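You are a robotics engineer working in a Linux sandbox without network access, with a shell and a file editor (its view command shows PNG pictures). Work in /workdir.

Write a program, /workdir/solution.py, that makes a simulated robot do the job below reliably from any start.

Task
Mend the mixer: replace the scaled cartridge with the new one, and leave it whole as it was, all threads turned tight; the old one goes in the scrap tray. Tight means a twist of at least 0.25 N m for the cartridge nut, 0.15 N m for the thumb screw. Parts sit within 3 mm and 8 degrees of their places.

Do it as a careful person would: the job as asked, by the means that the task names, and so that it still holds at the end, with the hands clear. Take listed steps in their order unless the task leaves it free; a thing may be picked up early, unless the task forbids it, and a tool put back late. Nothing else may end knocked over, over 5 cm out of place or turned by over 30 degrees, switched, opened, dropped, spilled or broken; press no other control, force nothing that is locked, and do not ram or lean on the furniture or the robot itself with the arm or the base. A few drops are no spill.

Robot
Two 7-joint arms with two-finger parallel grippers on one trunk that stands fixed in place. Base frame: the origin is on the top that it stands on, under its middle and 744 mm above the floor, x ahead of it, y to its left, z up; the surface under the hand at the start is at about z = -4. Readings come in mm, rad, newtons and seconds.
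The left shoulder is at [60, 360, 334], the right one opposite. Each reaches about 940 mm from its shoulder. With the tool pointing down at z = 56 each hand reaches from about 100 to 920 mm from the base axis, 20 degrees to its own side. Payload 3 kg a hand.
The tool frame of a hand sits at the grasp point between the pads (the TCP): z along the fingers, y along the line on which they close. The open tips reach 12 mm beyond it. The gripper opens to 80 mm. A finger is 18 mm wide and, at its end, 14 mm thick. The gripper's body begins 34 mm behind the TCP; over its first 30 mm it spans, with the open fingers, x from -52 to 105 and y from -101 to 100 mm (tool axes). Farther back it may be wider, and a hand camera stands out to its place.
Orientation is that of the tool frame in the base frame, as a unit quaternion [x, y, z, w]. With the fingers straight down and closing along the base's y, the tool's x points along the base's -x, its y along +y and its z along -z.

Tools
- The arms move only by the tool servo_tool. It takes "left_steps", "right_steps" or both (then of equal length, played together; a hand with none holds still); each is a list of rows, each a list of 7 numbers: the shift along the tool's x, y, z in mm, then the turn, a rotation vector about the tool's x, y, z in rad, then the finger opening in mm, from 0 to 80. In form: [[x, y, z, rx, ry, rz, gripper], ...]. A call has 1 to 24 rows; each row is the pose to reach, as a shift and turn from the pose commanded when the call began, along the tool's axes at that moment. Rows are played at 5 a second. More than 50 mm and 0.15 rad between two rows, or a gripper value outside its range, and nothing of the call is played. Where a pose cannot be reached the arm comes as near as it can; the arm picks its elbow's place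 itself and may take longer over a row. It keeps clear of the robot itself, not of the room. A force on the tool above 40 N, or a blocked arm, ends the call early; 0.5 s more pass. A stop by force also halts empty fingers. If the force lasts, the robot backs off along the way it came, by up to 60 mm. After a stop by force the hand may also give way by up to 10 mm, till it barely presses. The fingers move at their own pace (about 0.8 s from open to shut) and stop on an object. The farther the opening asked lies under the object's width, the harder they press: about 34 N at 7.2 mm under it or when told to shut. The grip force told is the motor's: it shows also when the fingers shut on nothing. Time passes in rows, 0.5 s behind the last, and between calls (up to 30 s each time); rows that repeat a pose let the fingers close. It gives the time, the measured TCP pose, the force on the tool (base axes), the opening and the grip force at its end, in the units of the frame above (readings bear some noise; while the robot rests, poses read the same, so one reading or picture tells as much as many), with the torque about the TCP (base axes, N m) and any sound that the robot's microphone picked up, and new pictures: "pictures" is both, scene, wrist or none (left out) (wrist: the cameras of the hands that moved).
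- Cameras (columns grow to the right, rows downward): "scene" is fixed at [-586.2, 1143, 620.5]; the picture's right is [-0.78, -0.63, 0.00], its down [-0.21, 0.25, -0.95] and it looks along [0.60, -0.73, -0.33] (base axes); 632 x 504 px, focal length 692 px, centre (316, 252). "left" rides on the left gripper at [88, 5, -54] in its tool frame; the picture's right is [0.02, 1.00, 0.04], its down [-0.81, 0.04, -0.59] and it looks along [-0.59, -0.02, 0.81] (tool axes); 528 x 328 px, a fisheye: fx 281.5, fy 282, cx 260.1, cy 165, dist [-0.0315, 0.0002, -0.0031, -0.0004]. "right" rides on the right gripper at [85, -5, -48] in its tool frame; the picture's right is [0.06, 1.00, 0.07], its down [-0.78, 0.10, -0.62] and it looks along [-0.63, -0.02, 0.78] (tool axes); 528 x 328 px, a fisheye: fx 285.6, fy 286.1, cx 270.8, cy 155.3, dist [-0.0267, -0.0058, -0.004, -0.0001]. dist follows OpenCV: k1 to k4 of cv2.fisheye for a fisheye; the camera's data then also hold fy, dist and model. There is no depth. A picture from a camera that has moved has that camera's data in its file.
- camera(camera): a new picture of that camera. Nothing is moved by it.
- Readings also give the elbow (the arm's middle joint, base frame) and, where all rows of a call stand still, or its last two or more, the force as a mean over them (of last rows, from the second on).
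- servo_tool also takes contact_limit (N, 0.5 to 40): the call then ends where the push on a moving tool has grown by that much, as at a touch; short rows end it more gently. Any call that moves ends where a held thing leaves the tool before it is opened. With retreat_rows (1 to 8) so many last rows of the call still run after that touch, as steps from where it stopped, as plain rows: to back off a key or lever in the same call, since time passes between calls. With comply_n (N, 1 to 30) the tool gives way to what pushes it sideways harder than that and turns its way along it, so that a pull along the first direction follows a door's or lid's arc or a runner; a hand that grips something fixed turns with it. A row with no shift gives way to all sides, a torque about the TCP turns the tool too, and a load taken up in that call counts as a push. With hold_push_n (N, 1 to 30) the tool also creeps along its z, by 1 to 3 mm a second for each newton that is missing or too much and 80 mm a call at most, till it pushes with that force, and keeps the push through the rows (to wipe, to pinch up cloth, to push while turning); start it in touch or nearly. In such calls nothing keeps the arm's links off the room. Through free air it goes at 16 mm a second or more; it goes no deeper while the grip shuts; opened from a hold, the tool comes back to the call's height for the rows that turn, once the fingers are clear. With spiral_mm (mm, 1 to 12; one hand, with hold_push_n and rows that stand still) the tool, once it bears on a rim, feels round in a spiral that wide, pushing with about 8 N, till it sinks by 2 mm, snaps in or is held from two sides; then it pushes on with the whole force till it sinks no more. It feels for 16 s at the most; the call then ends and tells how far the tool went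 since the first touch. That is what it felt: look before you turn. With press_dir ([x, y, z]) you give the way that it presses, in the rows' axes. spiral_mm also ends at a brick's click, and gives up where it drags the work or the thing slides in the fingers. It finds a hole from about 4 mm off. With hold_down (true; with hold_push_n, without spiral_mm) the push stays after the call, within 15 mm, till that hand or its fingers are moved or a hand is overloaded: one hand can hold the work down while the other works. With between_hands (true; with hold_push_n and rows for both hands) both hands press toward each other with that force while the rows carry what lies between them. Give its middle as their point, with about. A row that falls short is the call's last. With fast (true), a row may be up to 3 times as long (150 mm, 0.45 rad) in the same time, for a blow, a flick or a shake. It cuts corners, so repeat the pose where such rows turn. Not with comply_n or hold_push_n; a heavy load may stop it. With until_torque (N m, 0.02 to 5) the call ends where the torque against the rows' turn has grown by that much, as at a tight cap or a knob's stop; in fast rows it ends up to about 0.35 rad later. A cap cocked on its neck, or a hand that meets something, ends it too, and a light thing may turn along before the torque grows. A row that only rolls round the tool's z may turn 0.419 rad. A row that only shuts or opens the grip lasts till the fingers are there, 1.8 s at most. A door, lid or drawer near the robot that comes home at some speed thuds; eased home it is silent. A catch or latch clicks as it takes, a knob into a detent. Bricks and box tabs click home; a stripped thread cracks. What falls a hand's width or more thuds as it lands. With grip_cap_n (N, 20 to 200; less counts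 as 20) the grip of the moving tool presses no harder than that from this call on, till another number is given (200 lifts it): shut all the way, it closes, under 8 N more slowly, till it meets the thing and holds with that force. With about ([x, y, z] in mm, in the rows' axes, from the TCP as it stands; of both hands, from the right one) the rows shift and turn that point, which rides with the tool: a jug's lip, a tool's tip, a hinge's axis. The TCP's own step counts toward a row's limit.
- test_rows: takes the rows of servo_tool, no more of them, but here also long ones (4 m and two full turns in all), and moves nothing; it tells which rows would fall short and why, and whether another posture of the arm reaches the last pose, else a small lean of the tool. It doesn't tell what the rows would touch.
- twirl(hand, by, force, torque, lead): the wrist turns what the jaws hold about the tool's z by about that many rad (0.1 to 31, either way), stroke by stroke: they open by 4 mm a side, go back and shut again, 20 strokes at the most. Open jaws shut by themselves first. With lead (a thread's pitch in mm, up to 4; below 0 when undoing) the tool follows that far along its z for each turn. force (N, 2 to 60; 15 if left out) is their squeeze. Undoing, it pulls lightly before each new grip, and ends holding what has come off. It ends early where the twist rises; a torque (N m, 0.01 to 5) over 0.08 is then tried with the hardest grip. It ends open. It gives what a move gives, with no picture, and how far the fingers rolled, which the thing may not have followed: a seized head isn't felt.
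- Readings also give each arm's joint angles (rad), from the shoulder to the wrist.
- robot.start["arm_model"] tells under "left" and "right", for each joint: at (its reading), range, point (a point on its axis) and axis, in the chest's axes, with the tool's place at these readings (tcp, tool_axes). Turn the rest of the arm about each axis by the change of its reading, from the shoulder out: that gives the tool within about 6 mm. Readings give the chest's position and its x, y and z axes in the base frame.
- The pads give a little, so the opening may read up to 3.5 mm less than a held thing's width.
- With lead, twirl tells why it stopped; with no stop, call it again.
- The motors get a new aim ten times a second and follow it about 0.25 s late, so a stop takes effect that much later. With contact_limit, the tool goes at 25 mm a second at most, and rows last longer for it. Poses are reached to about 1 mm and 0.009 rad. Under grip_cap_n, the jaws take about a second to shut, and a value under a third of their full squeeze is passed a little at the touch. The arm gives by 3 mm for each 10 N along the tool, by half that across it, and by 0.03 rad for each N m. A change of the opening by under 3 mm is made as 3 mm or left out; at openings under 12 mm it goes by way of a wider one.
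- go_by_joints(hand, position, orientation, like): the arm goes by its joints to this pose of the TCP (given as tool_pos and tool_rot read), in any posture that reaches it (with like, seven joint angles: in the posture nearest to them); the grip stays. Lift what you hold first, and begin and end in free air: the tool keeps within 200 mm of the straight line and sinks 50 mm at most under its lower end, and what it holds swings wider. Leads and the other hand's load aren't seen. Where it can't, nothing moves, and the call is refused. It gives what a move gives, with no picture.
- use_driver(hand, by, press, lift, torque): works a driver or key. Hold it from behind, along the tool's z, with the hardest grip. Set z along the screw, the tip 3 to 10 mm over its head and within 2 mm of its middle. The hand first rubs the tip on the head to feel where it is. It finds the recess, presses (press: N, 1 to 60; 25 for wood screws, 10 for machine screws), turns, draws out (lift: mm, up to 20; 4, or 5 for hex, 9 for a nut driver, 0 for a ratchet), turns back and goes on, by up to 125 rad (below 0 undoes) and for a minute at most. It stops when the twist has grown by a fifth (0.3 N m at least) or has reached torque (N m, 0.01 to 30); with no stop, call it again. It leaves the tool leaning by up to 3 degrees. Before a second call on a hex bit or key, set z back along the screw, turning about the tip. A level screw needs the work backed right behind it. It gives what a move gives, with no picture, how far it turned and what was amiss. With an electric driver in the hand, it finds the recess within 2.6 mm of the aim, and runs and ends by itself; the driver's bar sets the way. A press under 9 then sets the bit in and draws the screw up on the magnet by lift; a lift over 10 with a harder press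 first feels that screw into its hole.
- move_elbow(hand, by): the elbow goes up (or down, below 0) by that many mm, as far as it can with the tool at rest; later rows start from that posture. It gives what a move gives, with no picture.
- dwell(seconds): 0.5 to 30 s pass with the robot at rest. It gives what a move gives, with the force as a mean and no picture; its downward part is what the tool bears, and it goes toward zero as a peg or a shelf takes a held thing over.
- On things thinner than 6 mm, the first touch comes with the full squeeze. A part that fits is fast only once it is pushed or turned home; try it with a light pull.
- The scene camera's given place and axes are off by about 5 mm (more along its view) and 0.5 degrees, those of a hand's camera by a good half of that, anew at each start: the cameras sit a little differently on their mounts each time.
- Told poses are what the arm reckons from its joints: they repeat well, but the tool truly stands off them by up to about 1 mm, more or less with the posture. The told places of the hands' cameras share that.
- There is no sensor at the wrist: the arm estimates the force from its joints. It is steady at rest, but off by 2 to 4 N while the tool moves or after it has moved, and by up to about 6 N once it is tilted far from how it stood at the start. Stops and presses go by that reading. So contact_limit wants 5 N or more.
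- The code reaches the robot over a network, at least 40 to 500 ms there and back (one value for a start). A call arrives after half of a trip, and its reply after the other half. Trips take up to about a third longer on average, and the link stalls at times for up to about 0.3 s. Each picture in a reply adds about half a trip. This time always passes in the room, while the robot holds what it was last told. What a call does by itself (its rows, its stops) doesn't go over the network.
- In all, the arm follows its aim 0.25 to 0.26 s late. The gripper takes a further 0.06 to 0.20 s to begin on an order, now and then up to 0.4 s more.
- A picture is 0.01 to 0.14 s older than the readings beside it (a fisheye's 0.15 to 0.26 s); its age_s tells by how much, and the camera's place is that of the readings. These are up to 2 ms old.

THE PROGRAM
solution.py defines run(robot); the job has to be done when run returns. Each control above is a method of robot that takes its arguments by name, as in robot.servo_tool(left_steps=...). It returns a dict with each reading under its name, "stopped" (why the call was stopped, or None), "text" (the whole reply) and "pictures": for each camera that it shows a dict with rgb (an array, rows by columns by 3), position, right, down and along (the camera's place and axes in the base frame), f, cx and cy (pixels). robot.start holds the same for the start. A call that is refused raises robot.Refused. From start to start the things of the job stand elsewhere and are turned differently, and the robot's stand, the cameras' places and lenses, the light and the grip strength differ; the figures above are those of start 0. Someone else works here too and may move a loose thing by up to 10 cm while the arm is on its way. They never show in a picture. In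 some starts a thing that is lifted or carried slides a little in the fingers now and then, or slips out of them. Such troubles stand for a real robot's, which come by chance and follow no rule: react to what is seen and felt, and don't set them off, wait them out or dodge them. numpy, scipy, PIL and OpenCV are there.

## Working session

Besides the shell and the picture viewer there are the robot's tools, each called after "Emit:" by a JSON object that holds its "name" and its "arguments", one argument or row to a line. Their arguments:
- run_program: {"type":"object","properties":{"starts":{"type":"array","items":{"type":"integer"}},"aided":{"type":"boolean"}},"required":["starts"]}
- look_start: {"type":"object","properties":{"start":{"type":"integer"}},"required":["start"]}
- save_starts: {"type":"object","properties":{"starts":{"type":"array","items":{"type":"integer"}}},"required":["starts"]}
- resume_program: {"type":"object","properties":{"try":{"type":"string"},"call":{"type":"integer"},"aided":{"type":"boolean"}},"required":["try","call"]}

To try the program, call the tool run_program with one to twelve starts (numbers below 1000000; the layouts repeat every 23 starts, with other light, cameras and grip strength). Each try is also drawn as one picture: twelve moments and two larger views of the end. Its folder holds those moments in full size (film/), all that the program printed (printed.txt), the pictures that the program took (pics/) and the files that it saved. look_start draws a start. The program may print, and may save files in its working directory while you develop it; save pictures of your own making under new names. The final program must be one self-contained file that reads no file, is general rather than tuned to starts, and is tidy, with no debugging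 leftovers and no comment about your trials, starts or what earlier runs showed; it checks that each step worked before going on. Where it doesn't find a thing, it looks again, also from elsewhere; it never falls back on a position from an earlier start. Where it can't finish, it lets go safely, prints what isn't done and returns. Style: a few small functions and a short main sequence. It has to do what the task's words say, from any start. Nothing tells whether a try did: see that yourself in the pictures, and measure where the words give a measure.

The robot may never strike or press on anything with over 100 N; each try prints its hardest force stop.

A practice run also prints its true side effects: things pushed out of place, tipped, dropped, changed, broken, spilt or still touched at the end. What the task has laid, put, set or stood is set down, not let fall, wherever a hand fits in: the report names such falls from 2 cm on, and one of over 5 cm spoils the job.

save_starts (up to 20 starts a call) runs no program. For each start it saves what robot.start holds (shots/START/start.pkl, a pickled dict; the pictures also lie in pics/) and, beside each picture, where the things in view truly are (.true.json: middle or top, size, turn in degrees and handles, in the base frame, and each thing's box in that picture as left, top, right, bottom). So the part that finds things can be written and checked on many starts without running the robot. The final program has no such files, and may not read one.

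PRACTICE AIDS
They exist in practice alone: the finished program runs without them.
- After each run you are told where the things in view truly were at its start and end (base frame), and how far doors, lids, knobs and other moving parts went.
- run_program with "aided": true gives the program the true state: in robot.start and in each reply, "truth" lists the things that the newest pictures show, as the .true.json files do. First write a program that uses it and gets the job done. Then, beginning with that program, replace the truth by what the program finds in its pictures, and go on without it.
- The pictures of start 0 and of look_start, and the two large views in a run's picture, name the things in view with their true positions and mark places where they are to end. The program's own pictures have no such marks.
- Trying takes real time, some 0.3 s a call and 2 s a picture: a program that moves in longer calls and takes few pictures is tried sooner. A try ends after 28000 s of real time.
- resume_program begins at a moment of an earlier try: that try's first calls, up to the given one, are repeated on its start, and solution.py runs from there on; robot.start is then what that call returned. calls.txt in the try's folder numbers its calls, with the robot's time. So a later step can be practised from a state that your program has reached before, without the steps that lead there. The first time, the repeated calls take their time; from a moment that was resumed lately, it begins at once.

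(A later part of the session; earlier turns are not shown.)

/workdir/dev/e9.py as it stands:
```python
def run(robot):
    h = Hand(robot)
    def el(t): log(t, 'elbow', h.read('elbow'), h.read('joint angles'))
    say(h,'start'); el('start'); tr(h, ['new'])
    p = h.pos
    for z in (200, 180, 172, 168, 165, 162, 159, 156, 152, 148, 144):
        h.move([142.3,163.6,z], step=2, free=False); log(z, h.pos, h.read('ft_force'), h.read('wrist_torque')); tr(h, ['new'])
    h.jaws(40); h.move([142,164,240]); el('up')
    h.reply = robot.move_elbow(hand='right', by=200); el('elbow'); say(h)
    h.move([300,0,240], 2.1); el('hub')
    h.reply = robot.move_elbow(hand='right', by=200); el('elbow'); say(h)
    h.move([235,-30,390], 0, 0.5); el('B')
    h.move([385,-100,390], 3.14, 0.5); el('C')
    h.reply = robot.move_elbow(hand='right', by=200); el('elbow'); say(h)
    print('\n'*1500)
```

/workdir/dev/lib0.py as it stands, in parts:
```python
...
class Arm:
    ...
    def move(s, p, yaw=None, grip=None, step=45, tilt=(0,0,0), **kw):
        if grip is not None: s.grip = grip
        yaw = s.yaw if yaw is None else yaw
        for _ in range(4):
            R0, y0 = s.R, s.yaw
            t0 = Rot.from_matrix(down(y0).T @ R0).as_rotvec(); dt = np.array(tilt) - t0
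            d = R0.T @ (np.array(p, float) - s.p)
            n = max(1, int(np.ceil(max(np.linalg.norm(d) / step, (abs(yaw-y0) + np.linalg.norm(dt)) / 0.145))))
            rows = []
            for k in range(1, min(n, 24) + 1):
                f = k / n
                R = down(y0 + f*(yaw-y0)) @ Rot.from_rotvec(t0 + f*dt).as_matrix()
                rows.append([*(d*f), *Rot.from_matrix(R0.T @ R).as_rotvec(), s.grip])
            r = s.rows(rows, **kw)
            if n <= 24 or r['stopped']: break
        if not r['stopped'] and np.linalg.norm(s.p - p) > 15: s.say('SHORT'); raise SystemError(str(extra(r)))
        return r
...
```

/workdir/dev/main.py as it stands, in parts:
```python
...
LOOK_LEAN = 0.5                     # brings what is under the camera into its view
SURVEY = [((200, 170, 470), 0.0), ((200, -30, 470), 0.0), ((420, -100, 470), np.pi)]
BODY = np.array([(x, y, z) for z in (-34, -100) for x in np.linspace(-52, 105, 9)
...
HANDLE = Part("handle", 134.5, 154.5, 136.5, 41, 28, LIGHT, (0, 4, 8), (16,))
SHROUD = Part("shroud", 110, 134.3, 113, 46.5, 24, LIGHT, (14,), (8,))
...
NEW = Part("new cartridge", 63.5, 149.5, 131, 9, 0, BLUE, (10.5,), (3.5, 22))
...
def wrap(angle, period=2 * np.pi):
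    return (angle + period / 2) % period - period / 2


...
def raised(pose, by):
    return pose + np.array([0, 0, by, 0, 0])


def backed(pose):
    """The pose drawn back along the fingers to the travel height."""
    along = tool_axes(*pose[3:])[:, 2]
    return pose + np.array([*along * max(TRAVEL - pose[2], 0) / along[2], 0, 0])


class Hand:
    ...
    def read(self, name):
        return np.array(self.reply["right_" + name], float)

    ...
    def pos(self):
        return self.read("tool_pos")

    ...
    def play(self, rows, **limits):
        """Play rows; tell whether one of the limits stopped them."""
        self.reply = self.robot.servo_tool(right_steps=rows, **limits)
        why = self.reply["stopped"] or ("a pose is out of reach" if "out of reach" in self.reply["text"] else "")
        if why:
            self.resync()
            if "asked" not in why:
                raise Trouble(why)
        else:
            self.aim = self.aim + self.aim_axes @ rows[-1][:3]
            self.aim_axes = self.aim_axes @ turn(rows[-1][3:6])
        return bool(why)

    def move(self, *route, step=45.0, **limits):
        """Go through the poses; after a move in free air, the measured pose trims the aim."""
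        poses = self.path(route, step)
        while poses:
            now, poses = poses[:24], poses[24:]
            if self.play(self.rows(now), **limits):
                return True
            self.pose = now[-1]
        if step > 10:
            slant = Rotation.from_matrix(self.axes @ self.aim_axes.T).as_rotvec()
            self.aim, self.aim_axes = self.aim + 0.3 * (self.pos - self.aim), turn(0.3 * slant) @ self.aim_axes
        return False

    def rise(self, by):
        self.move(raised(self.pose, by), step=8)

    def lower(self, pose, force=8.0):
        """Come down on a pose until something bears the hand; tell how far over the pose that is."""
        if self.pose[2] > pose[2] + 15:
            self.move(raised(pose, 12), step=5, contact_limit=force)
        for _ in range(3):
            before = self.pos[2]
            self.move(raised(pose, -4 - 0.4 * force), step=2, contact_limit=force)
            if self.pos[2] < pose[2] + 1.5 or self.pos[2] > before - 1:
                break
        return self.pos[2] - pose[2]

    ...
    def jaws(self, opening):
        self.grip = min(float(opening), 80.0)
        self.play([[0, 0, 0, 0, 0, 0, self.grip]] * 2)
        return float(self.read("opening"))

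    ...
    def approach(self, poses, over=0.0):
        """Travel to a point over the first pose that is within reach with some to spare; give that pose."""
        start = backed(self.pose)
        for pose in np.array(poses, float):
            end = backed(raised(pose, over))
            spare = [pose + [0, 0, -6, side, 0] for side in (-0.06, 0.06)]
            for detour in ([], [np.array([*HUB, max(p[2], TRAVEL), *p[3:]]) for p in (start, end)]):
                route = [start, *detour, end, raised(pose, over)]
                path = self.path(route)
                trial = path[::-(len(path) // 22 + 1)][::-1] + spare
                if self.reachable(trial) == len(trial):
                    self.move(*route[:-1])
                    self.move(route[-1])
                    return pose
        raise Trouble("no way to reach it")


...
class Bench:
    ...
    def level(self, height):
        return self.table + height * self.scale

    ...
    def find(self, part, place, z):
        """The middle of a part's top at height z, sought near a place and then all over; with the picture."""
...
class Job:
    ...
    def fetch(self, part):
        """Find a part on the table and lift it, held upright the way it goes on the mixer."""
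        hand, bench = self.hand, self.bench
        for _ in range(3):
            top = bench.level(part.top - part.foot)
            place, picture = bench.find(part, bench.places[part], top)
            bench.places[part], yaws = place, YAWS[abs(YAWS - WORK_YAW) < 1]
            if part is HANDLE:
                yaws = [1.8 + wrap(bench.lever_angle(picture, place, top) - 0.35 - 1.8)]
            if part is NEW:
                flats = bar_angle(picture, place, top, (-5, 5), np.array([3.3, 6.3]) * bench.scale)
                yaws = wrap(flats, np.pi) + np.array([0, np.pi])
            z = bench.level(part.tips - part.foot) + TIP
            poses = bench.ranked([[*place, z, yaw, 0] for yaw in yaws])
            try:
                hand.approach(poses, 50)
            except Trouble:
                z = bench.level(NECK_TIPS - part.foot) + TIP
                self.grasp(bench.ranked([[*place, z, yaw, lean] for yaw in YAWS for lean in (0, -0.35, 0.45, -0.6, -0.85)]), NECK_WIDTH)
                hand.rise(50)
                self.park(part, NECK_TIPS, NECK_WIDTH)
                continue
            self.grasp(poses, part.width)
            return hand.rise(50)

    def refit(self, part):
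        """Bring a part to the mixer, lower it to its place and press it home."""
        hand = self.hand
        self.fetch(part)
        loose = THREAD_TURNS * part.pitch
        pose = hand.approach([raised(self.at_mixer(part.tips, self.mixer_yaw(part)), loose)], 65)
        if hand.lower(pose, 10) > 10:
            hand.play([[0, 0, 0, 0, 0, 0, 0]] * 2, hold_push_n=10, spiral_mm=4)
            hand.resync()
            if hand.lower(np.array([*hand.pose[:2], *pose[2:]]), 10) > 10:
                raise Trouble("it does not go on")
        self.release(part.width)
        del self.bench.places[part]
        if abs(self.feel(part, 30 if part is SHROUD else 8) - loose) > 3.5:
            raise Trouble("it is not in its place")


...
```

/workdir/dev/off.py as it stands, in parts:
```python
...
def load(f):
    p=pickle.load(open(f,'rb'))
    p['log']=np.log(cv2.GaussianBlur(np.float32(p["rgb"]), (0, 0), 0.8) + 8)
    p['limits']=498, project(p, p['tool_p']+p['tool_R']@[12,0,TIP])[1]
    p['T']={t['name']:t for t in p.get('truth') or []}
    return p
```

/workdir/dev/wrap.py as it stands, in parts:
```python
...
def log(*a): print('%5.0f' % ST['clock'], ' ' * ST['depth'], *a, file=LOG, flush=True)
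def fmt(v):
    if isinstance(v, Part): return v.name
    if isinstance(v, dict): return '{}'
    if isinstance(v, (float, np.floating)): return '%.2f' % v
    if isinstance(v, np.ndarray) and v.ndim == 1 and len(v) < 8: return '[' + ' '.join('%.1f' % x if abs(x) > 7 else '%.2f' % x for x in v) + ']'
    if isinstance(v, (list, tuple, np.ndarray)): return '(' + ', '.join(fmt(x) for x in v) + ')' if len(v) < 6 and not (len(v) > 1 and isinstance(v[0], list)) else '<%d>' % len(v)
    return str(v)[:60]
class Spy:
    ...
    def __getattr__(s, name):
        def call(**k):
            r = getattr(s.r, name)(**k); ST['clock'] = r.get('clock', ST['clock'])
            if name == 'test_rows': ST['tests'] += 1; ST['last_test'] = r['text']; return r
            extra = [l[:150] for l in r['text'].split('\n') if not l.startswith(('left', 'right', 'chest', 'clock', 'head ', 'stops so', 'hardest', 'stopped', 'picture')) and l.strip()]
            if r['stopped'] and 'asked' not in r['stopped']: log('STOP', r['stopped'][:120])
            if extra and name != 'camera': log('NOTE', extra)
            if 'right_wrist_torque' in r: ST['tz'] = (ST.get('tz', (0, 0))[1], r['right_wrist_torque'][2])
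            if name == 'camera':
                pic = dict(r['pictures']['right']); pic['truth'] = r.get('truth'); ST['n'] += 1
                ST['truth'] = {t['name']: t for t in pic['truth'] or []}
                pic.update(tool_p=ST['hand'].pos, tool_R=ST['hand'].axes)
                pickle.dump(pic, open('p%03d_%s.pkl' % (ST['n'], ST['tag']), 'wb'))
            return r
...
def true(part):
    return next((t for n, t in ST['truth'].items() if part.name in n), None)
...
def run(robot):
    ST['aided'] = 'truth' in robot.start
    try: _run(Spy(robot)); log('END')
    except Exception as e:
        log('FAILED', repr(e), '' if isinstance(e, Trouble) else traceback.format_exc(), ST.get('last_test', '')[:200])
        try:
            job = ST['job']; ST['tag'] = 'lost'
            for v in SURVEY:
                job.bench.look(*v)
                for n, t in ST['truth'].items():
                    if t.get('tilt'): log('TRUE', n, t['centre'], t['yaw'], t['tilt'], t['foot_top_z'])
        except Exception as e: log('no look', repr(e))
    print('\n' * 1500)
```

View /workdir/dev/m.png

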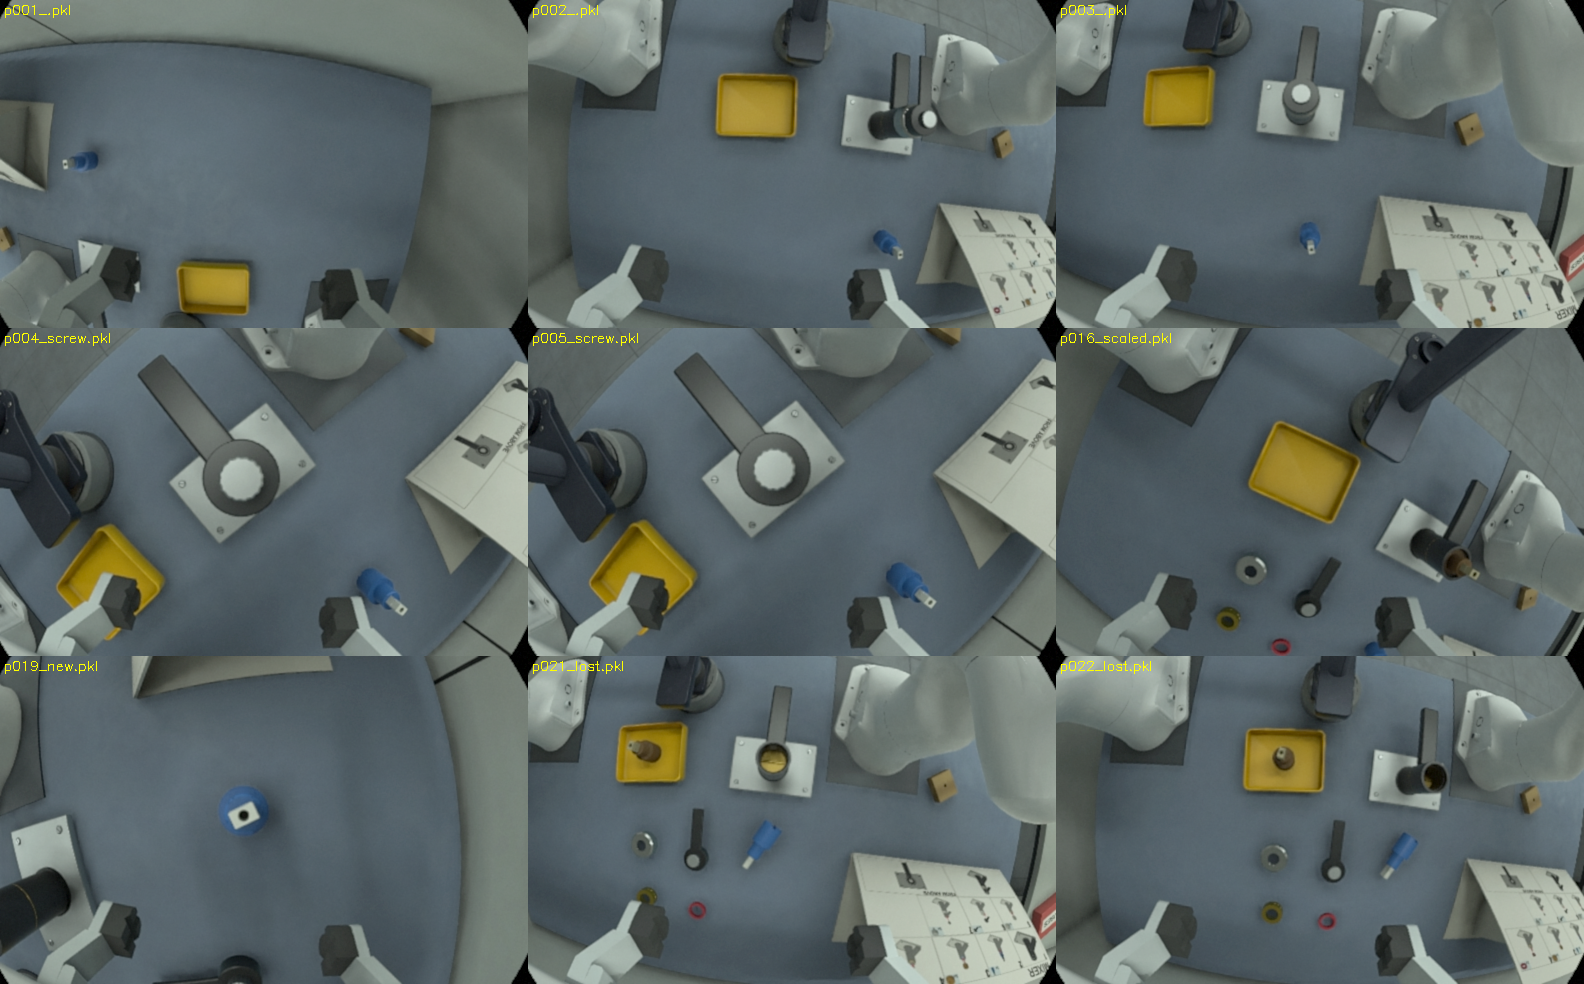

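```bash
cd /workdir; python3 - <<'E'
import json,pickle,glob
for s in range(23):
    th={}
    for c in('scene','left','right'):
        for t in json.load(open(f'shots/{s}/pics/000_{c}.true.json'))['things']: th[t['name']]=t
    d=pickle.load(open(f'shots/{s}/start.pkl','rb'))
    print(s,[(n[:12],[int(v) for v in t.get('centre',t.get('top'))[:2]]) for n,t in th.items() if n.split()[-1] in('screw','tray','cartridge','leaflet')], [int(v) for v in d['right_tool_pos']])
E
cat runs/019_start139/calls.txt | tail -22 | cut -c1-260; cat runs/020_start143/printed.txt | head -60 | cut -c1-250
```

```text
0 [('new cartridg', [28, 95]), ('thumb screw', [140, 164]), ('leaflet', [363, 435])] [512, 31, 423]
1 [('new cartridg', [163, 251]), ('thumb screw', [164, 116]), ('leaflet', [494, 370]), ('scrap tray', [177, -104])] [484, 19, 304]
2 [('new cartridg', [187, 243]), ('thumb screw', [175, 87]), ('leaflet', [423, 371])] [482, 46, 419]
3 [('new cartridg', [217, 41]), ('thumb screw', [153, 133]), ('leaflet', [424, 368])] [553, 83, 377]
4 [('new cartridg', [210, 326]), ('thumb screw', [149, 212]), ('leaflet', [433, 516])] [482, 43, 366]
5 [('new cartridg', [361, 203]), ('thumb screw', [142, 164]), ('leaflet', [387, 529])] [484, 15, 328]
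6 [('new cartridg', [238, 344]), ('thumb screw', [202, 166]), ('leaflet', [442, 345])] [551, 95, 336]
7 [('new cartridg', [26, 201]), ('thumb screw', [167, 90]), ('leaflet', [483, 373])] [479, 76, 422]
8 [('new cartridg', [219, 264]), ('thumb screw', [168, 125]), ('leaflet', [489, 303])] [483, 42, 379]
9 [('new cartridg', [149, 230]), ('thumb screw', [173, 92]), ('leaflet', [420, 367])] [549, -26, 402]
10 [('new cartridg', [172, 165]), ('thumb screw', [191, -2]), ('leaflet', [532, 179])] [563, -305, 370]
11 [('new cartridg', [338, 270]), ('thumb screw', [149, 194]), ('leaflet', [387, 569])] [484, 4, 365]
12 [('new cartridg', [315, 112]), ('thumb screw', [203, 116]), ('leaflet', [531, 282])] [482, -42, 422]
13 [('thumb screw', [176, -5]), ('leaflet', [461, 359])] [504, -212, 318]
14 [('thumb screw', [135, 109]), ('leaflet', [421, 411])] [485, 2, 348]
15 [('new cartridg', [236, 287]), ('thumb screw', [187, 107]), ('leaflet', [472, 389])] [480, 66, 412]
16 [('new cartridg', [96, 155]), ('thumb screw', [177, 93]), ('leaflet', [524, 403])] [484, 31, 416]
17 [('thumb screw', [186, 57]), ('leaflet', [507, 351])] [483, -40, 421]
18 [('new cartridg', [287, 307]), ('thumb screw', [168, 141]), ('leaflet', [517, 324])] [532, 27, 425]
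19 [('new cartridg', [200, 229]), ('thumb screw', [172, 121]), ('leaflet', [546, 356])] [551, 96, 318]
20 [('new cartridg', [244, 287]), ('thumb screw', [146, 190]), ('leaflet', [334, 594])] [557, 55, 349]
21 [('new cartridg', [194, 188]), ('thumb screw', [131, 151]), ('leaflet', [320, 477])] [483, 31, 361]
22 [('new cartridg', [269, 258]), ('thumb screw', [177, 204]), ('leaflet', [430, 586])] [507, 83, 347]
22 38.4 s test_rows
23 43.4 s servo_tool
24 45.4 s servo_tool
25 47.3 s servo_tool
26 49.5 s servo_tool
27 50.0 s test_rows
28 55.7 s servo_tool
29 56.9 s servo_tool
30 58.0 s servo_tool
31 60.0 s servo_tool
32 60.5 s camera
33 61.2 s test_rows
34 63.5 s servo_tool
35 64.7 s servo_tool
36 66.0 s servo_tool
37 66.5 s camera
38 67.1 s test_rows
39 72.9 s servo_tool
40 74.7 s servo_tool
41 75.8 s servo_tool
42 77.2 s servo_tool
43 77.6 s camera
```

```bash
cd /workdir; cp dev/main.py dev/main_v1.py; python3 - <<'E'
s=open('dev/main.py').read()
def rep(a,b):
    global s
    assert s.count(a)==1,(s.count(a),a)
    s=s.replace(a,b)
rep('((420, -100, 470), np.pi)]','((400, 0, 470), np.pi / 2)]')
rep('''            if "asked" not in why:
''','''            if not limits or re.search("left the tool|out of reach", why):
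''')
rep('''            self.pose = now[-1]
        if step > 10:''','''            self.pose = now[-1]
            if limits and self.pos[2] > self.pose[2] + 1.5:
                self.rise(self.pos[2] - self.pose[2])
                return True
        if step > 10:''')
rep('''        if self.pose[2] > pose[2] + 15:
            self.move(raised(pose, 12), step=5, contact_limit=force)
        for _ in range(3):
            before = self.pos[2]
            self.move(raised(pose, -4 - 0.4 * force), step=2, contact_limit=force)
''','''        for _ in range(4):
            before = self.pos[2]
            self.move(raised(pose, -4 - 0.4 * force), step=3 - force / 20, contact_limit=force)
''')
rep('''        start = backed(self.pose)
        for pose in''','''        if abs(self.read("joint angles")[2]) > 0.3:
            self.reply = self.robot.move_elbow(hand="right", by=200)
        start = backed(self.pose)
        for pose in''')
rep('''        if hand.lower(pose, 10) > 10:
''','''        push = 22 if part is NEW else 10
        if hand.lower(pose, push) > 10:
''')
rep('''*pose[2:]]), 10) > 10:''','''*pose[2:]]), push) > 10:''')
rep('''30 if part is SHROUD else 8''','''30 if part in (SHROUD, NEW) else 8''')
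rep('''            top = bench.level(part.top - part.foot)
            place, picture = bench.find(part, bench.places[part], top)
''','''            top = bench.level(part.top - part.foot)
            place, picture = bench.find(part, bench.places[part], top + 12 * (part is HANDLE))
''')
open('dev/main.py','w').write(s)
w=open('dev/wrap.py').read()
w=w.replace("""            if 'right_wrist_torque' in r:""","""            if 'right_elbow' in r and r['right_elbow'][1] < ST.get('ey', -440) - 5: ST['ey'] = r['right_elbow'][1]; log('ELBOW', r['right_elbow'], r['right_joint angles'])
            if name == 'move_elbow': log('move_elbow', ST['hand'].read('joint angles')[:3], r['right_joint angles'][:3], fmt(np.array(r['right_tool_pos']) - ST['hand'].pos))
            if 'right_wrist_torque' in r:""")
w=w.replace("""            job = ST['job']; ST['tag'] = 'lost'
""","""            job = ST['job']; ST['tag'] = 'lost'; job.hand.robot.camera(camera='right'); job.hand.jaws(60)
""")
open('dev/wrap.py','w').write(w)
E
cat dev/main.py dev/wrap.py > solution.py; grep -n "move_elbow" -B2 -A6 dev/e9.py | head -40; ls runs/020_start143; cat runs/020_start143/log.txt | cut -c1-250 | head -40
```

```text
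7-        h.move([142.3,163.6,z], step=2, free=False); log(z, h.pos, h.read('ft_force'), h.read('wrist_torque')); tr(h, ['new'])
8-    h.jaws(40); h.move([142,164,240]); el('up')
9:    h.reply = robot.move_elbow(hand='right', by=200); el('elbow'); say(h)
10-    h.move([300,0,240], 2.1); el('hub')
11:    h.reply = robot.move_elbow(hand='right', by=200); el('elbow'); say(h)
12-    h.move([235,-30,390], 0, 0.5); el('B')
13-    h.move([385,-100,390], 3.14, 0.5); el('C')
14:    h.reply = robot.move_elbow(hand='right', by=200); el('elbow'); say(h)
15-    print('\n'*1500)
calls.txt
film
film.png
log.txt
p001_.pkl
p002_.pkl
p003_.pkl
p004_.pkl
p005_.pkl
p006_.pkl
p007_.pkl
p008_.pkl
p009_.pkl
p010_.pkl
p011_.pkl
p012_.pkl
pics
printed.txt
solution.py
 443.6 start p [143.2 163.5 210.1] err [0. 0. 0.] yaw 89.4 F [-0.2  1.1 -1.1] Tz -0.12 open 9.4 32.0 []
start elbow [  40. -238.  636.] [ 2.248  0.169 -0.84   2.267  0.178  0.766 -0.271]
         new cartridge [143.0, 163.0, 173.0] yaw 89.0 tilt 0 [127.0, 218.0] rel [ 0.6  0.4 37.1]
200 [141.1 164.3 201. ] [ 2.1  1.2 -0.2] [-0.27  0.17  0.01]
         new cartridge [141.0, 164.0, 163.0] yaw 89.0 tilt 1 [118.0, 208.0] rel [ 0.2  0.  38. ]
180 [141.6 164.1 180.5] [ 1.8  0.4 -0.3] [-0.16  0.12  0.13]
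         new cartridge [142.0, 164.0, 143.0] yaw 89.0 tilt 1 [98.0, 188.0] rel [-0.1 -0.5 37.5]
172 [142.3 164.6 175.5] [ 0.5 -1.4  7.6] [-0.25  0.11 -0.08]
         new cartridge [142.0, 164.0, 138.0] yaw 89.0 tilt 1 [93.0, 183.0] rel [ 0.3  0.1 37.5]
168 [142.1 164.5 173.1] [1.8 0.5 9.8] [-0.3   0.04 -0.02]
         new cartridge [142.0, 164.0, 135.0] yaw 89.0 tilt 0 [90.0, 181.0] rel [ 0.4  0.  38.1]
165 [141.7 165.  169.3] [ 1.4  1.7 10. ] [-0.35  0.05 -0.02]
         new cartridge [142.0, 164.0, 132.0] yaw 89.0 tilt 0 [87.0, 177.0] rel [ 1.  -0.4 37.3]
162 [141.7 164.9 167.5] [ 1.2  0.3 12.2] [-0.41  0.13  0.01]
         new cartridge [142.0, 165.0, 130.0] yaw 89.0 tilt 0 [85.0, 175.0] rel [-0.1 -0.4 37.5]
159 [141.9 165.1 164.5] [ 0.7  0.2 12.1] [-0.26  0.17  0.05]
         new cartridge [142.0, 165.0, 127.0] yaw 89.0 tilt 1 [82.0, 172.0] rel [ 0.2 -0.2 37.5]
156 [142.1 165.3 161.5] [ 0.5 -1.2 11.8] [-0.33 -0.05  0.02]
         new cartridge [142.0, 165.0, 124.0] yaw 89.0 tilt 1 [79.0, 169.0] rel [ 0.1  0.  37.5]
152 [142.3 165.5 158.1] [ 0.4  0.4 12.1] [-0.3  -0.07 -0.01]
         new cartridge [142.0, 165.0, 121.0] yaw 89.0 tilt 1 [75.0, 166.0] rel [ 0.5  0.2 37.1]
148 [142.1 165.4 153.5] [ 1.  -0.9 12.1] [-0.45 -0.09 -0.01]
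         new cartridge [142.0, 165.0, 116.0] yaw 89.0 tilt 1 [71.0, 161.0] rel [ 0.3 -0.  37.5]
144 [141.9 165.5 149.7] [ 0.5 -2.3 11.9] [-0.24 -0.08 -0.06]
         new cartridge [142.0, 165.0, 112.0] yaw 89.0 tilt 1 [67.0, 158.0] rel [ 0.3 -0.2 37.7]
up elbow [  56.  -254.9  643.1] [ 2.203  0.091 -0.792  2.241  0.087  0.84  -0.206]
elbow elbow [  56.  -254.9  643.1] [ 2.201  0.094 -0.791  2.239  0.089  0.841 -0.208]
 466.7  p [141.4 164.1 240. ] err [-0.3  0.1 -0.1] yaw 89.4 F [2.2 1.2 0.4] Tz -0.09 open 40.3 0.0 []
hub elbow [ 154.1 -400.   643.8] [ 1.981 -0.375 -1.005  2.548 -0.424  0.845 -0.808]
elbow elbow [  89.2 -360.   659.1] [ 1.332 -0.22  -0.349  2.562 -0.11   0.791 -1.037]
 470.2  p [300.    1.  240.2] err [0.  0.7 0.4] yaw 120.3 F [-0.5  0.7 -0.7] Tz -0.15 open 40.3 0.0 []
B elbow [  48.1 -405.1  656.9] [ 1.042 -0.391 -0.143  2.316  0.337  1.531  0.852]
C elbow [  64.2 -515.1  621.1] [ 1.347 -0.71  -0.478  2.595 -0.845  1.031 -1.824]
elbow elbow [-1.000e-01 -4.669e+02  6.370e+02] [ 0.955 -0.635 -0.157  2.625 -0.6    0.876 -1.998]
 482.2  p [385.4 -99.2 390.1] err [0.3 0.5 0.1] yaw 179.9 F [3.4 0.6 1.3] Tz 0.04 open 40.3 0.0 []
```

Emit:
{"name": "run_program", "arguments": {
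  "starts": [139,143,28,74,115,119,122,125],
  "aided": true
}}

```text
start 139: the program ran to its end; ended at 327 s after 182 calls; force stops 0; side effects: none; picture: runs/021_start139/film.png
truly, at the start (base frame, mm): new cartridge middle [163.0, 251.0, 35.0], turned 145.0 degrees; mixer handle middle [133.0, 119.0, 131.0], turned -97.0 degrees; tap shroud middle [164.0, 116.0, 110.0], turned -97.0 degrees; thumb screw middle [164.0, 116.0, 141.0], turned -140.0 degrees; scrap top [177.0, -104.0, -2.0], turned -95.0 degrees; leaflet middle [494.0, 370.0, 118.0], turned -109.0 degrees; screw rest middle [204.0, 420.0, 4.0], turned -144.0 degrees
truly, at the end (base frame, mm): new cartridge middle [163.0, 251.0, 35.0], turned 145.0 degrees; limiter ring middle [164.0, 116.0, 113.0], turned -96.0 degrees; mixer handle middle [320.0, 52.0, 4.0], turned -96.0 degrees; cartridge nut middle [164.0, 116.0, 100.0], turned -96.0 degrees; tap shroud middle [171.0, 119.0, 124.0], turned -95.0 degrees; thumb screw middle [351.0, 49.0, 12.0], turned -170.0 degrees; scaled cartridge middle [164.0, 116.0, 96.0], turned -97.0 degrees; scrap top [177.0, -104.0, -2.0], turned -95.0 degrees

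start 143: the program ran to its end; ended at 293 s after 191 calls; force stops 0; side effects: none; picture: runs/021_start143/film.png
truly, at the start (base frame, mm): new cartridge middle [361.0, 203.0, 42.0], turned 14.0 degrees; mixer handle middle [107.0, 164.0, 149.0], turned -91.0 degrees; tap shroud middle [142.0, 164.0, 124.0], turned -91.0 degrees; thumb screw middle [142.0, 164.0, 159.0], turned 67.0 degrees; scrap top [136.0, -66.0, 1.0], turned -86.0 degrees; leaflet middle [387.0, 529.0, 128.0], turned -93.0 degrees; screw rest middle [130.0, 507.0, 7.0], turned -58.0 degrees
truly, at the end (base frame, mm): new cartridge middle [361.0, 203.0, 42.0], turned 14.0 degrees; limiter ring middle [244.0, 109.0, 2.0], turned -72.0 degrees; mixer handle middle [289.0, 41.0, 7.0], turned -90.0 degrees; cartridge nut middle [142.0, 164.0, 113.0], turned -91.0 degrees; tap shroud middle [308.0, -64.0, 9.0], turned -62.0 degrees; thumb screw middle [324.0, 41.0, 17.0], turned -86.0 degrees; scaled cartridge middle [142.0, 164.0, 109.0], turned -91.0 degrees; scrap top [136.0, -66.0, 1.0], turned -86.0 degrees

start 28: the program ran to its end; ended at 847 s after 563 calls; force stops 0; side effects: none; picture: runs/021_start28/film.png
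truly, at the start (base frame, mm): new cartridge middle [361.0, 203.0, 42.0], turned 14.0 degrees; mixer handle middle [107.0, 164.0, 149.0], turned -91.0 degrees; tap shroud middle [142.0, 164.0, 124.0], turned -91.0 degrees; thumb screw middle [142.0, 164.0, 159.0], turned 67.0 degrees; scrap top [136.0, -66.0, 1.0], turned -86.0 degrees; leaflet middle [387.0, 529.0, 128.0], turned -93.0 degrees
truly, at the end (base frame, mm): new cartridge middle [142.0, 164.0, 109.0], turned 89.0 degrees; mixer handle middle [107.0, 164.0, 149.0], turned -91.0 degrees; tap shroud middle [142.0, 164.0, 124.0], turned 23.0 degrees; thumb screw middle [142.0, 164.0, 159.0], turned 2.0 degrees; scaled cartridge middle [134.0, -67.0, 46.0], turned 169.0 degrees; scrap top [136.0, -66.0, 1.0], turned -86.0 degrees; scrap tray middle [136.0, -66.0, 12.0], turned -86.0 degrees

start 74: the program ran to its end; ended at 757 s after 439 calls; force stops 0; side effects: none; picture: runs/021_start74/film.png
truly, at the start (base frame, mm): new cartridge middle [361.0, 203.0, 42.0], turned 14.0 degrees; mixer handle middle [107.0, 164.0, 149.0], turned -91.0 degrees; tap shroud middle [142.0, 164.0, 124.0], turned -91.0 degrees; thumb screw middle [142.0, 164.0, 159.0], turned 67.0 degrees; scrap top [136.0, -66.0, 1.0], turned -86.0 degrees; leaflet middle [387.0, 529.0, 128.0], turned -93.0 degrees; screw rest middle [130.0, 507.0, 7.0], turned -58.0 degrees
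truly, at the end (base frame, mm): new cartridge middle [142.0, 164.0, 109.0], turned 89.0 degrees; limiter ring middle [142.0, 164.0, 128.0], turned -81.0 degrees; mixer handle middle [284.0, 32.0, 7.0], turned -90.0 degrees; cartridge nut middle [142.0, 164.0, 113.0], turned -70.0 degrees; tap shroud middle [311.0, -79.0, 9.0], turned -29.0 degrees; thumb screw middle [320.0, 32.0, 17.0], turned -87.0 degrees; scaled cartridge middle [138.0, -64.0, 46.0], turned 168.0 degrees; scrap top [136.0, -66.0, 1.0], turned -86.0 degrees

start 115: the program ran to its end; ended at 497 s after 290 calls; force stops 0; side effects: none; picture: runs/021_start115/film.png
truly, at the start (base frame, mm): new cartridge middle [28.0, 95.0, 38.0], turned 131.0 degrees; mixer handle middle [108.0, 166.0, 138.0], turned -93.0 degrees; tap shroud middle [140.0, 164.0, 115.0], turned -93.0 degrees; scrap top [162.0, -64.0, 0.0], turned -108.0 degrees; leaflet middle [363.0, 435.0, 120.0], turned -81.0 degrees; screw rest middle [201.0, 397.0, 6.0], turned -104.0 degrees
truly, at the end (base frame, mm): new cartridge middle [28.0, 95.0, 38.0], turned 131.0 degrees; limiter ring middle [420.0, 32.0, 0.0], turned -30.0 degrees; mixer handle middle [287.0, 66.0, 6.0], turned -93.0 degrees; cartridge nut middle [307.0, -148.0, 5.0], turned -155.0 degrees; tap shroud middle [324.0, -43.0, 8.0], turned -53.0 degrees; thumb screw middle [319.0, 64.0, 15.0], turned -119.0 degrees; scaled cartridge middle [163.0, -67.0, 42.0], turned 180.0 degrees; scrap top [162.0, -64.0, 0.0], turned -108.0 degrees

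start 119: the program ran to its end; ended at 140 s after 83 calls; force stops 0; side effects: none; picture: runs/021_start119/film.png
truly, at the start (base frame, mm): new cartridge middle [210.0, 326.0, 35.0], turned -53.0 degrees; mixer handle middle [115.0, 209.0, 139.0], turned -85.0 degrees; tap shroud middle [149.0, 212.0, 116.0], turned -85.0 degrees; thumb screw middle [149.0, 212.0, 150.0], turned 82.0 degrees; scrap top [188.0, 10.0, -5.0], turned -92.0 degrees; leaflet middle [433.0, 516.0, 123.0], turned -78.0 degrees; screw rest middle [137.0, 461.0, 1.0], turned 123.0 degrees
truly, at the end (base frame, mm): new cartridge middle [210.0, 326.0, 35.0], turned -53.0 degrees; mixer handle middle [115.0, 209.0, 139.0], turned -85.0 degrees; tap shroud middle [149.0, 212.0, 116.0], turned -85.0 degrees; thumb screw middle [149.0, 212.0, 150.0], turned 84.0 degrees; scrap top [188.0, 10.0, -5.0], turned -92.0 degrees; scrap tray middle [188.0, 10.0, 7.0], turned -92.0 degrees; screw rest middle [137.0, 461.0, 1.0], turned 123.0 degrees; leaflet middle [433.0, 516.0, 123.0], turned -78.0 degrees

start 122: the program ran to its end; ended at 210 s after 145 calls; force stops 0; side effects: none; picture: runs/021_start122/film.png
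truly, at the start (base frame, mm): new cartridge middle [26.0, 201.0, 40.0], turned 26.0 degrees; mixer handle middle [132.0, 98.0, 150.0], turned -104.0 degrees; tap shroud middle [167.0, 90.0, 125.0], turned -104.0 degrees; thumb screw middle [167.0, 90.0, 160.0], turned 38.0 degrees; scrap top [145.0, -144.0, -2.0], turned -104.0 degrees; leaflet middle [483.0, 373.0, 135.0], turned -91.0 degrees; screw rest middle [293.0, 388.0, 5.0], turned 69.0 degrees
truly, at the end (base frame, mm): new cartridge middle [26.0, 201.0, 40.0], turned 26.0 degrees; mixer handle middle [94.0, -18.0, 5.0], turned 47.0 degrees; tap shroud middle [167.0, 90.0, 125.0], turned -104.0 degrees; thumb screw middle [96.0, 71.0, 8.0], turned 112.0 degrees; scaled cartridge middle [167.0, 90.0, 109.0], turned -104.0 degrees; scrap top [145.0, -145.0, -2.0], turned -104.0 degrees; leaflet middle [483.0, 373.0, 135.0], turned -91.0 degrees

start 125: the program ran to its end; ended at 239 s after 200 calls; force stops 0; side effects: none; picture: runs/021_start125/film.png
truly, at the start (base frame, mm): new cartridge middle [172.0, 165.0, 41.0], turned 127.0 degrees; mixer handle middle [156.0, -1.0, 146.0], turned -91.0 degrees; tap shroud middle [191.0, -2.0, 123.0], turned -91.0 degrees; scrap top [227.0, -224.0, 0.0], turned -105.0 degrees; leaflet middle [532.0, 179.0, 121.0], turned -87.0 degrees; scrap tray middle [227.0, -224.0, 10.0], turned -105.0 degrees
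truly, at the end (base frame, mm): new cartridge middle [172.0, 165.0, 41.0], turned 127.0 degrees; mixer handle middle [333.0, -140.0, 6.0], turned -90.0 degrees; tap shroud middle [191.0, -2.0, 124.0], turned -91.0 degrees; thumb screw middle [368.0, -140.0, 16.0], turned -168.0 degrees; scaled cartridge middle [191.0, -2.0, 107.0], turned -91.0 degrees; scrap top [227.0, -224.0, 0.0], turned -105.0 degrees; leaflet middle [532.0, 179.0, 121.0], turned -87.0 degrees
```

```bash
cd /workdir; grep -v move_elbow runs/021_start28/log.txt | sed -n '18,200p' | cut -c1-190; for s in 139 143 74 115 119 122 125; do echo == $s; grep -v move_elbow runs/021_start$s/log.txt | grep -B7 -A5 FAILED | cut -c1-230; done
```

```text
   70     -> ([140.4 163.3], {}) 
   70     TRUE [142.0, 164.0, 159.0] yaw 67.0 tilt 0 err [-1.60 -0.70]
   70   bar_angle -> 3.12 
   98  MEASURED [142.1 163.4] table -2.4 scale 1.043 lever -91.0 mount [-0.98 1.29 -0.52] tray [135.0 -70.0]
   98  unscrew thumb screw
  176  TRUE done thumb screw [142.0, 164.0, 163.0] yaw -85.0 tilt 0 [149.0, 176.0] rel [-0.69 -0.40 14.8] p6
  176  take_off handle
  186   grasp -> [142.1 163.4 152.0 2.77 0.00] 
  186   TRUE held handle [107.0, 164.0, 148.0] yaw -91.0 tilt 2 [136.0, 161.0] rel [-33.6 12.2 3.85] p7
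  198   lower -> -1.69 
  201  TRUE done handle [285.0, 36.0, 7.0] yaw -90.0 tilt 0 [-3.0, 18.0] rel [-32.9 12.3 53.0] p8
  201  take_off shroud
  212   grasp -> [142.1 163.4 127.5 2.10 0.00] 
  212   TRUE held shroud [142.0, 164.0, 124.0] yaw -91.0 tilt 0 [112.0, 137.0] rel [-0.15 0.26 2.80] p9
  214   NOTE ['heard: pop']
  224   lower -> -1.13 
  228  TRUE done shroud [308.0, -72.0, 9.0] yaw -28.0 tilt 0 [-3.0, 22.0] rel [0.33 -0.89 52.4] p10
  228  take_off limiter ring
  239   grasp -> [142.1 163.4 137.1 2.10 0.00] 
  239   TRUE held limiter ring [142.0, 164.0, 128.0] yaw -91.0 tilt 0 [123.0, 133.0] rel [-0.39 -0.00 9.0] p11
  251   lower -> 0.35 
  254  TRUE done limiter ring [429.0, 40.0, 2.0] yaw -28.0 tilt 0 [-3.0, 6.0] rel [1.13 -0.12 59.0] p12
  254  unscrew cartridge nut
  316  TRUE done cartridge nut [142.0, 163.0, 117.0] yaw -1.0 tilt 0 [107.0, 127.0] rel [0.51 -0.04 14.2] p13
  316  take_off cartridge nut
  325   grasp -> [142.1 163.4 132.9 2.10 0.00] 
  325   TRUE held cartridge nut [142.0, 164.0, 117.0] yaw -1.0 tilt 0 [107.0, 127.0] rel [-0.56 0.12 16.0] p14
  340   lower -> 1.52 
  343  TRUE done cartridge nut [416.0, -68.0, 7.0] yaw 51.0 tilt 0 [-3.0, 17.0] rel [-0.13 -0.18 65.0] p15
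  343  scrap scaled cartridge
  352   find_tray -> [135.0 -67.0] 
  362   grasp -> [142.1 163.4 146.3 1.55 0.00] 
  362   TRUE held scaled cartridge [142.0, 164.0, 109.0] yaw -91.0 tilt 0 [64.0, 154.0] rel [-0.55 0.26 36.9] p17
  370    ELBOW [-83.0, -451.9, 612.8] [0.834, -0.747, 0.564, 2.936, 0.473, 0.925, 1.173]
  376   lower -> -1.40 
  379  TRUE done scaled cartridge [134.0, -67.0, 46.0] yaw 169.0 tilt 0 [1.0, 91.0] rel [0.53 -0.41 86.8] p18
  379  refit new cartridge
  379   fetch new cartridge
  379    find new cartridge, [364.0 208.0], 87.33
  395     round_match -> (0.41, [360.8 203.3]) p19
  395      -> ([359.9 203.5], {}) 
  395      TRUE [361.0, 203.0, 42.0] yaw 14.0 tilt 0 err [-1.10 0.47]
  395    bar_angle -> 0.24 
  408    approach -> [359.9 203.5 80.0 0.24 0.00] tests 2
  418    grasp -> [359.9 203.5 80.0 0.24 0.00] 
  418    TRUE held new cartridge [361.0, 204.0, 42.0] yaw 14.0 tilt 0 [-3.0, 87.0] rel [-0.84 0.16 37.5] p20
  436   lower -> 0.02 
  450    lower -> 0.32 
  451   feel -> 0.32 
  451  TRUE done new cartridge [142.0, 164.0, 109.0] yaw 89.0 tilt 0 [64.0, 154.0] rel [-1.69 -0.56 96.5] p21
  451  refit cartridge nut
  451   fetch cartridge nut
  451    find cartridge nut, [416.0 -68.0], 17.42
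  456     round_match -> (1.52, [417.5 -67.9]) p22
  456      -> ([416.8 -67.3], {}) 
  456      TRUE [416.0, -68.0, 7.0] yaw 51.0 tilt 0 err [0.76 0.72]
  470    grasp -> [416.8 -67.3 21.1 3.00 0.00] 
  470    TRUE held cartridge nut [416.0, -67.0, 7.0] yaw 50.0 tilt 0 [-3.0, 17.0] rel [-0.69 -0.10 13.8] p23
  485   lower -> -1.30 
  495    lower -> 3.85 
  496   feel -> 3.85 
  496  TRUE done cartridge nut [142.0, 164.0, 117.0] yaw -2.0 tilt 0 [107.0, 127.0] rel [-0.64 -0.52 59.2] p24
  496  tighten cartridge nut
  512   twist 0.02 yaw 0.15 z 131.7
  526   twist 0.02 yaw 0.15 z 130.5
  540   twist -0.01 yaw 0.15 z 129.6
  554   twist 0.46 yaw 0.15 z 127.8
  565   twist 0.44 yaw 3.66 z 127.6
  574    lower -> -0.25 
  575   feel -> -0.25 
  575  TRUE done cartridge nut [142.0, 164.0, 113.0] yaw 164.0 tilt 0 [103.0, 123.0] rel [-0.78 -0.14 63.6] p25
  575  refit limiter ring
  575   fetch limiter ring
  575    find limiter ring, [428.0 40.0], 6.99
  582     round_match -> (1.25, [428.8 40.4]) p26
  582      -> ([428.8 40.1], {}) 
  582      TRUE [429.0, 40.0, 2.0] yaw -28.0 tilt 0 err [-0.24 0.10]
  595    grasp -> [428.8 40.1 10.9 3.00 0.00] 
  595    TRUE held limiter ring [429.0, 40.0, 2.0] yaw -28.0 tilt 0 [-3.0, 6.0] rel [-0.04 -0.32 9.2] p27
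  608   lower -> 0.10 
  618    lower -> 0.06 
  618   feel -> 0.06 
  618  TRUE done limiter ring [142.0, 164.0, 128.0] yaw -80.0 tilt 0 [123.0, 133.0] rel [-1.64 -0.28 56.7] p28
  618  refit shroud
  618   fetch shroud
  618    find shroud, [308.0 -72.0], 22.95
  624     round_match -> (0.92, [308.6 -71.3]) p29
  624      -> ([308.8 -71.8], {}) 
  624      TRUE [308.0, -72.0, 9.0] yaw -28.0 tilt 0 err [0.83 0.18]
  637    grasp -> [308.8 -71.8 12.7 1.20 0.00] 
  637    TRUE held shroud [308.0, -72.0, 9.0] yaw -28.0 tilt 0 [-3.0, 22.0] rel [0.34 0.08 3.20] p30
  651   lower -> 0.80 
  665     NOTE ['heard: snap']
  665    lower -> -0.13 
  666   feel -> -0.13 
  666  TRUE done shroud [142.0, 164.0, 124.0] yaw 23.0 tilt 0 [112.0, 137.0] rel [-1.17 -1.63 65.6] p31
  666  refit handle
  666   fetch handle
  666    find handle, [320.0 36.0], 30.47
  673     round_match -> (0.72, [320.6 38.0]) p32
  673      -> ([320.2 37.0], {}) 
  673      TRUE [320.0, 36.0, 17.0] yaw -90.0 tilt 0 err [0.20 0.95]
  673    bar_angle -> 3.13 
  686    grasp -> [320.2 37.0 11.7 2.78 0.00] 
  686    TRUE held handle [285.0, 37.0, 7.0] yaw -90.0 tilt 0 [-3.0, 18.0] rel [-33.1 12.6 4.60] p33
  701   lower -> 2.08 
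  711    lower -> 1.50 
  712   feel -> 1.50 
  712  TRUE done handle [107.0, 164.0, 147.0] yaw -91.0 tilt 4 [133.0, 161.0] rel [-17.6 29.5 63.9] p34
  712  tighten thumb screw
  728   twist 0.04 yaw 0.15 z 177.2
  742   twist -0.03 yaw 0.15 z 175.2
  756   twist 0.02 yaw 0.15 z 176.6
  771   twist 0.07 yaw 0.15 z 174.3
  785   twist -0.05 yaw 0.15 z 174.0
  799   twist -0.04 yaw 0.15 z 173.1
  813   twist 0.02 yaw 0.15 z 173.0
  825   twist 0.37 yaw 2.43 z 174.3
  834   twist 0.26 yaw 3.84 z 174.1
  844    lower -> -0.40 
  844   feel -> -0.40 
  844  TRUE done thumb screw [142.0, 164.0, 159.0] yaw 2.0 tilt 0 [145.0, 172.0] rel [-0.54 0.13 66.4] p35
  847  END
== 139
  267   grasp -> [164.2 115.9 113.7 2.10 0.00] 
  267   TRUE held shroud [164.0, 116.0, 110.0] yaw -97.0 tilt 0 [98.0, 121.0] rel [-0.04 0.08 3.40] p9
  270   NOTE ['heard: pop']
  282   lower -> -0.04 
  286  TRUE done shroud [337.0, -48.0, 56.0] yaw -45.0 tilt 1 [44.0, 68.0] rel [0.15 -8.0 3.40] p10
  286  take_off limiter ring
  299     TROUBLE in shut_on the fingers did not find the part [164.2 115.9 122.4 2.10 0.00] open 46.8
  299  FAILED Trouble('the fingers did not find the part')  every row is in reach
  311  TRUE tap shroud [171.0, 119.0, 124.0] -95.0 30 [99.0, 149.0]
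  318  TRUE tap shroud [171.0, 119.0, 124.0] -95.0 30 [99.0, 149.0]
  326  TRUE tap shroud [171.0, 119.0, 124.0] -95.0 30 [99.0, 149.0]
== 143
  255  TRUE done shroud [308.0, -64.0, 9.0] yaw -62.0 tilt 0 [-3.0, 22.0] rel [0.17 0.10 53.2] p10
  255  take_off limiter ring
  266   grasp -> [142.0 163.7 136.8 2.10 0.00] 
  266   TRUE held limiter ring [142.0, 163.0, 128.0] yaw -91.0 tilt 0 [123.0, 133.0] rel [0.20 0.11 9.2] p11
  272    STOP stopped in row 6 (right hand): the held thing left the tool; the commanded pose is now the measured one
  272    NOTE ['heard: thud']
  272    TROUBLE in approach stopped in row 6 (right hand): the held thing left the tool; the commanded pose is now the measured one [268.2 113.4 235.5 2.58 -0.00] open 0.0
  272  FAILED Trouble('stopped in row 6 (right hand): the held thing left the tool; the commanded pose is now the measured one')  every row is in reach
== 74
  716     round_match -> (0.93, [308.3 -76.2]) p29
  716      -> ([308.7 -76.2], {}) 
  716      TRUE [307.0, -76.0, 9.0] yaw -28.0 tilt 0 err [1.68 -0.18]
  733    grasp -> [308.7 -76.2 12.9 1.20 0.00] 
  733    TRUE held shroud [308.0, -77.0, 9.0] yaw -28.0 tilt 0 [-3.0, 22.0] rel [0.54 -0.01 4.00] p30
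  735    STOP stopped in row 7 (right hand): the held thing left the tool; the commanded pose is now the measured one
  735    TROUBLE in fetch stopped in row 7 (right hand): the held thing left the tool; the commanded pose is now the measured one [308.5 -76.7 62.9 1.20 -0.00] open 17.7
  735  FAILED Trouble('stopped in row 7 (right hand): the held thing left the tool; the commanded pose is now the measured one')  every row is in reach
== 115
  462     round_match -> (0.28, [26.2 94.0]) p19
  469     round_match -> (0.31, [28.2 93.8]) p20
  469      -> ([27.6 94.4], {}) 
  469      TRUE [28.0, 95.0, 38.0] yaw 131.0 tilt 0 err [-0.43 -0.56]
  469    bar_angle -> 2.30 
  470     TROUBLE in approach no way to reach it [74.8 79.5 132.8 -0.40 0.50] open 80.0
  473      TROUBLE in approach no way to reach it [74.8 79.5 132.8 -0.40 0.50] open 80.0
  473  FAILED Trouble('no way to reach it')  right hand would fall short: row 20, 21, 22, 23, 24 (row 20: the arm would meet the robot's body; short by 11.0 mm and 0.0 rad; another posture of the arm reaches the last pose)
== 119
   94    round_match -> (0.74, [145.0 208.1]) p5
   94     -> ([144.9 209.2], {}) 
   94     TRUE [149.0, 212.0, 150.0] yaw 82.0 tilt 0 err [-4.12 -2.78]
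   94   bar_angle -> 3.22 
  131  MEASURED [149.0 211.7] table -9.1 scale 1.024 lever -85.5 mount [-0.92 4.66 -0.49] tray [195.0 8.0]
  131  unscrew thumb screw
  132    TROUBLE in approach no way to reach it [149.0 211.8 165.0 2.89 0.00] open 37.6
  132  FAILED Trouble('no way to reach it')  right hand would fall short: row 1 (row 1: the arm would meet the other arm; short by 9.0 mm and 0.0 rad; another posture of the arm reaches the last pose)
  137   TROUBLE in approach no way to reach it [149.0 211.8 165.0 2.89 0.00] open 59.7
  137  no look Trouble('no way to reach it')
== 122
  170  TRUE done thumb screw [167.0, 90.0, 163.0] yaw 134.0 tilt 0 [149.0, 177.0] rel [-0.77 -0.04 15.4] p6
  170  take_off handle
  181   grasp -> [167.0 89.5 152.4 2.56 0.00] 
  181   TRUE held handle [132.0, 98.0, 149.0] yaw -104.0 tilt 2 [137.0, 162.0] rel [-33.9 12.4 3.67] p7
  186    STOP stopped in row 3 (right hand): the held thing left the tool; the commanded pose is now the measured one
  186    NOTE ['heard: thud']
  186    TROUBLE in approach stopped in row 3 (right hand): the held thing left the tool; the commanded pose is now the measured one [182.6 82.5 235.3 2.55 -0.00] open 5.7
  186  FAILED Trouble('stopped in row 3 (right hand): the held thing left the tool; the commanded pose is now the measured one')  every row is in reach
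  196  TRUE mixer handle [94.0, -18.0, 5.0] 47.0 180 [-6.0, 16.0]
  196  TRUE thumb screw [96.0, 71.0, 8.0] 112.0 180 [-6.0, 22.0]
  196  TRUE screw rest [293.0, 388.0, 5.0] 69.0 180 [-6.0, 16.0]
  202  TRUE mixer handle [94.0, -18.0, 5.0] 47.0 180 [-6.0, 16.0]
  202  TRUE thumb screw [96.0, 71.0, 8.0] 112.0 180 [-6.0, 22.0]
== 125
  196   lower -> -1.19 
  199  TRUE done handle [333.0, -140.0, 6.0] yaw -90.0 tilt 0 [-4.0, 17.0] rel [-32.9 12.3 52.9] p8
  199  take_off shroud
  209     NOTE ['heard: pop']
  209   grasp -> [190.7 -1.90 126.1 2.10 0.00] 
  209   TRUE held shroud [190.0, -2.0, 123.0] yaw -91.0 tilt 0 [110.0, 135.0] rel [0.18 0.10 3.30] p9
  213    TROUBLE in approach no way to reach it [190.7 -1.90 191.1 2.10 0.00] open 48.2
  213  FAILED Trouble('no way to reach it')  right hand would fall short: row 15, 16, 17, 18, 19, 20, 21 (row 15: the arm would meet the other arm; short by 77.0 mm and 0.0 rad; no clear posture reaches the last pose from here)
```

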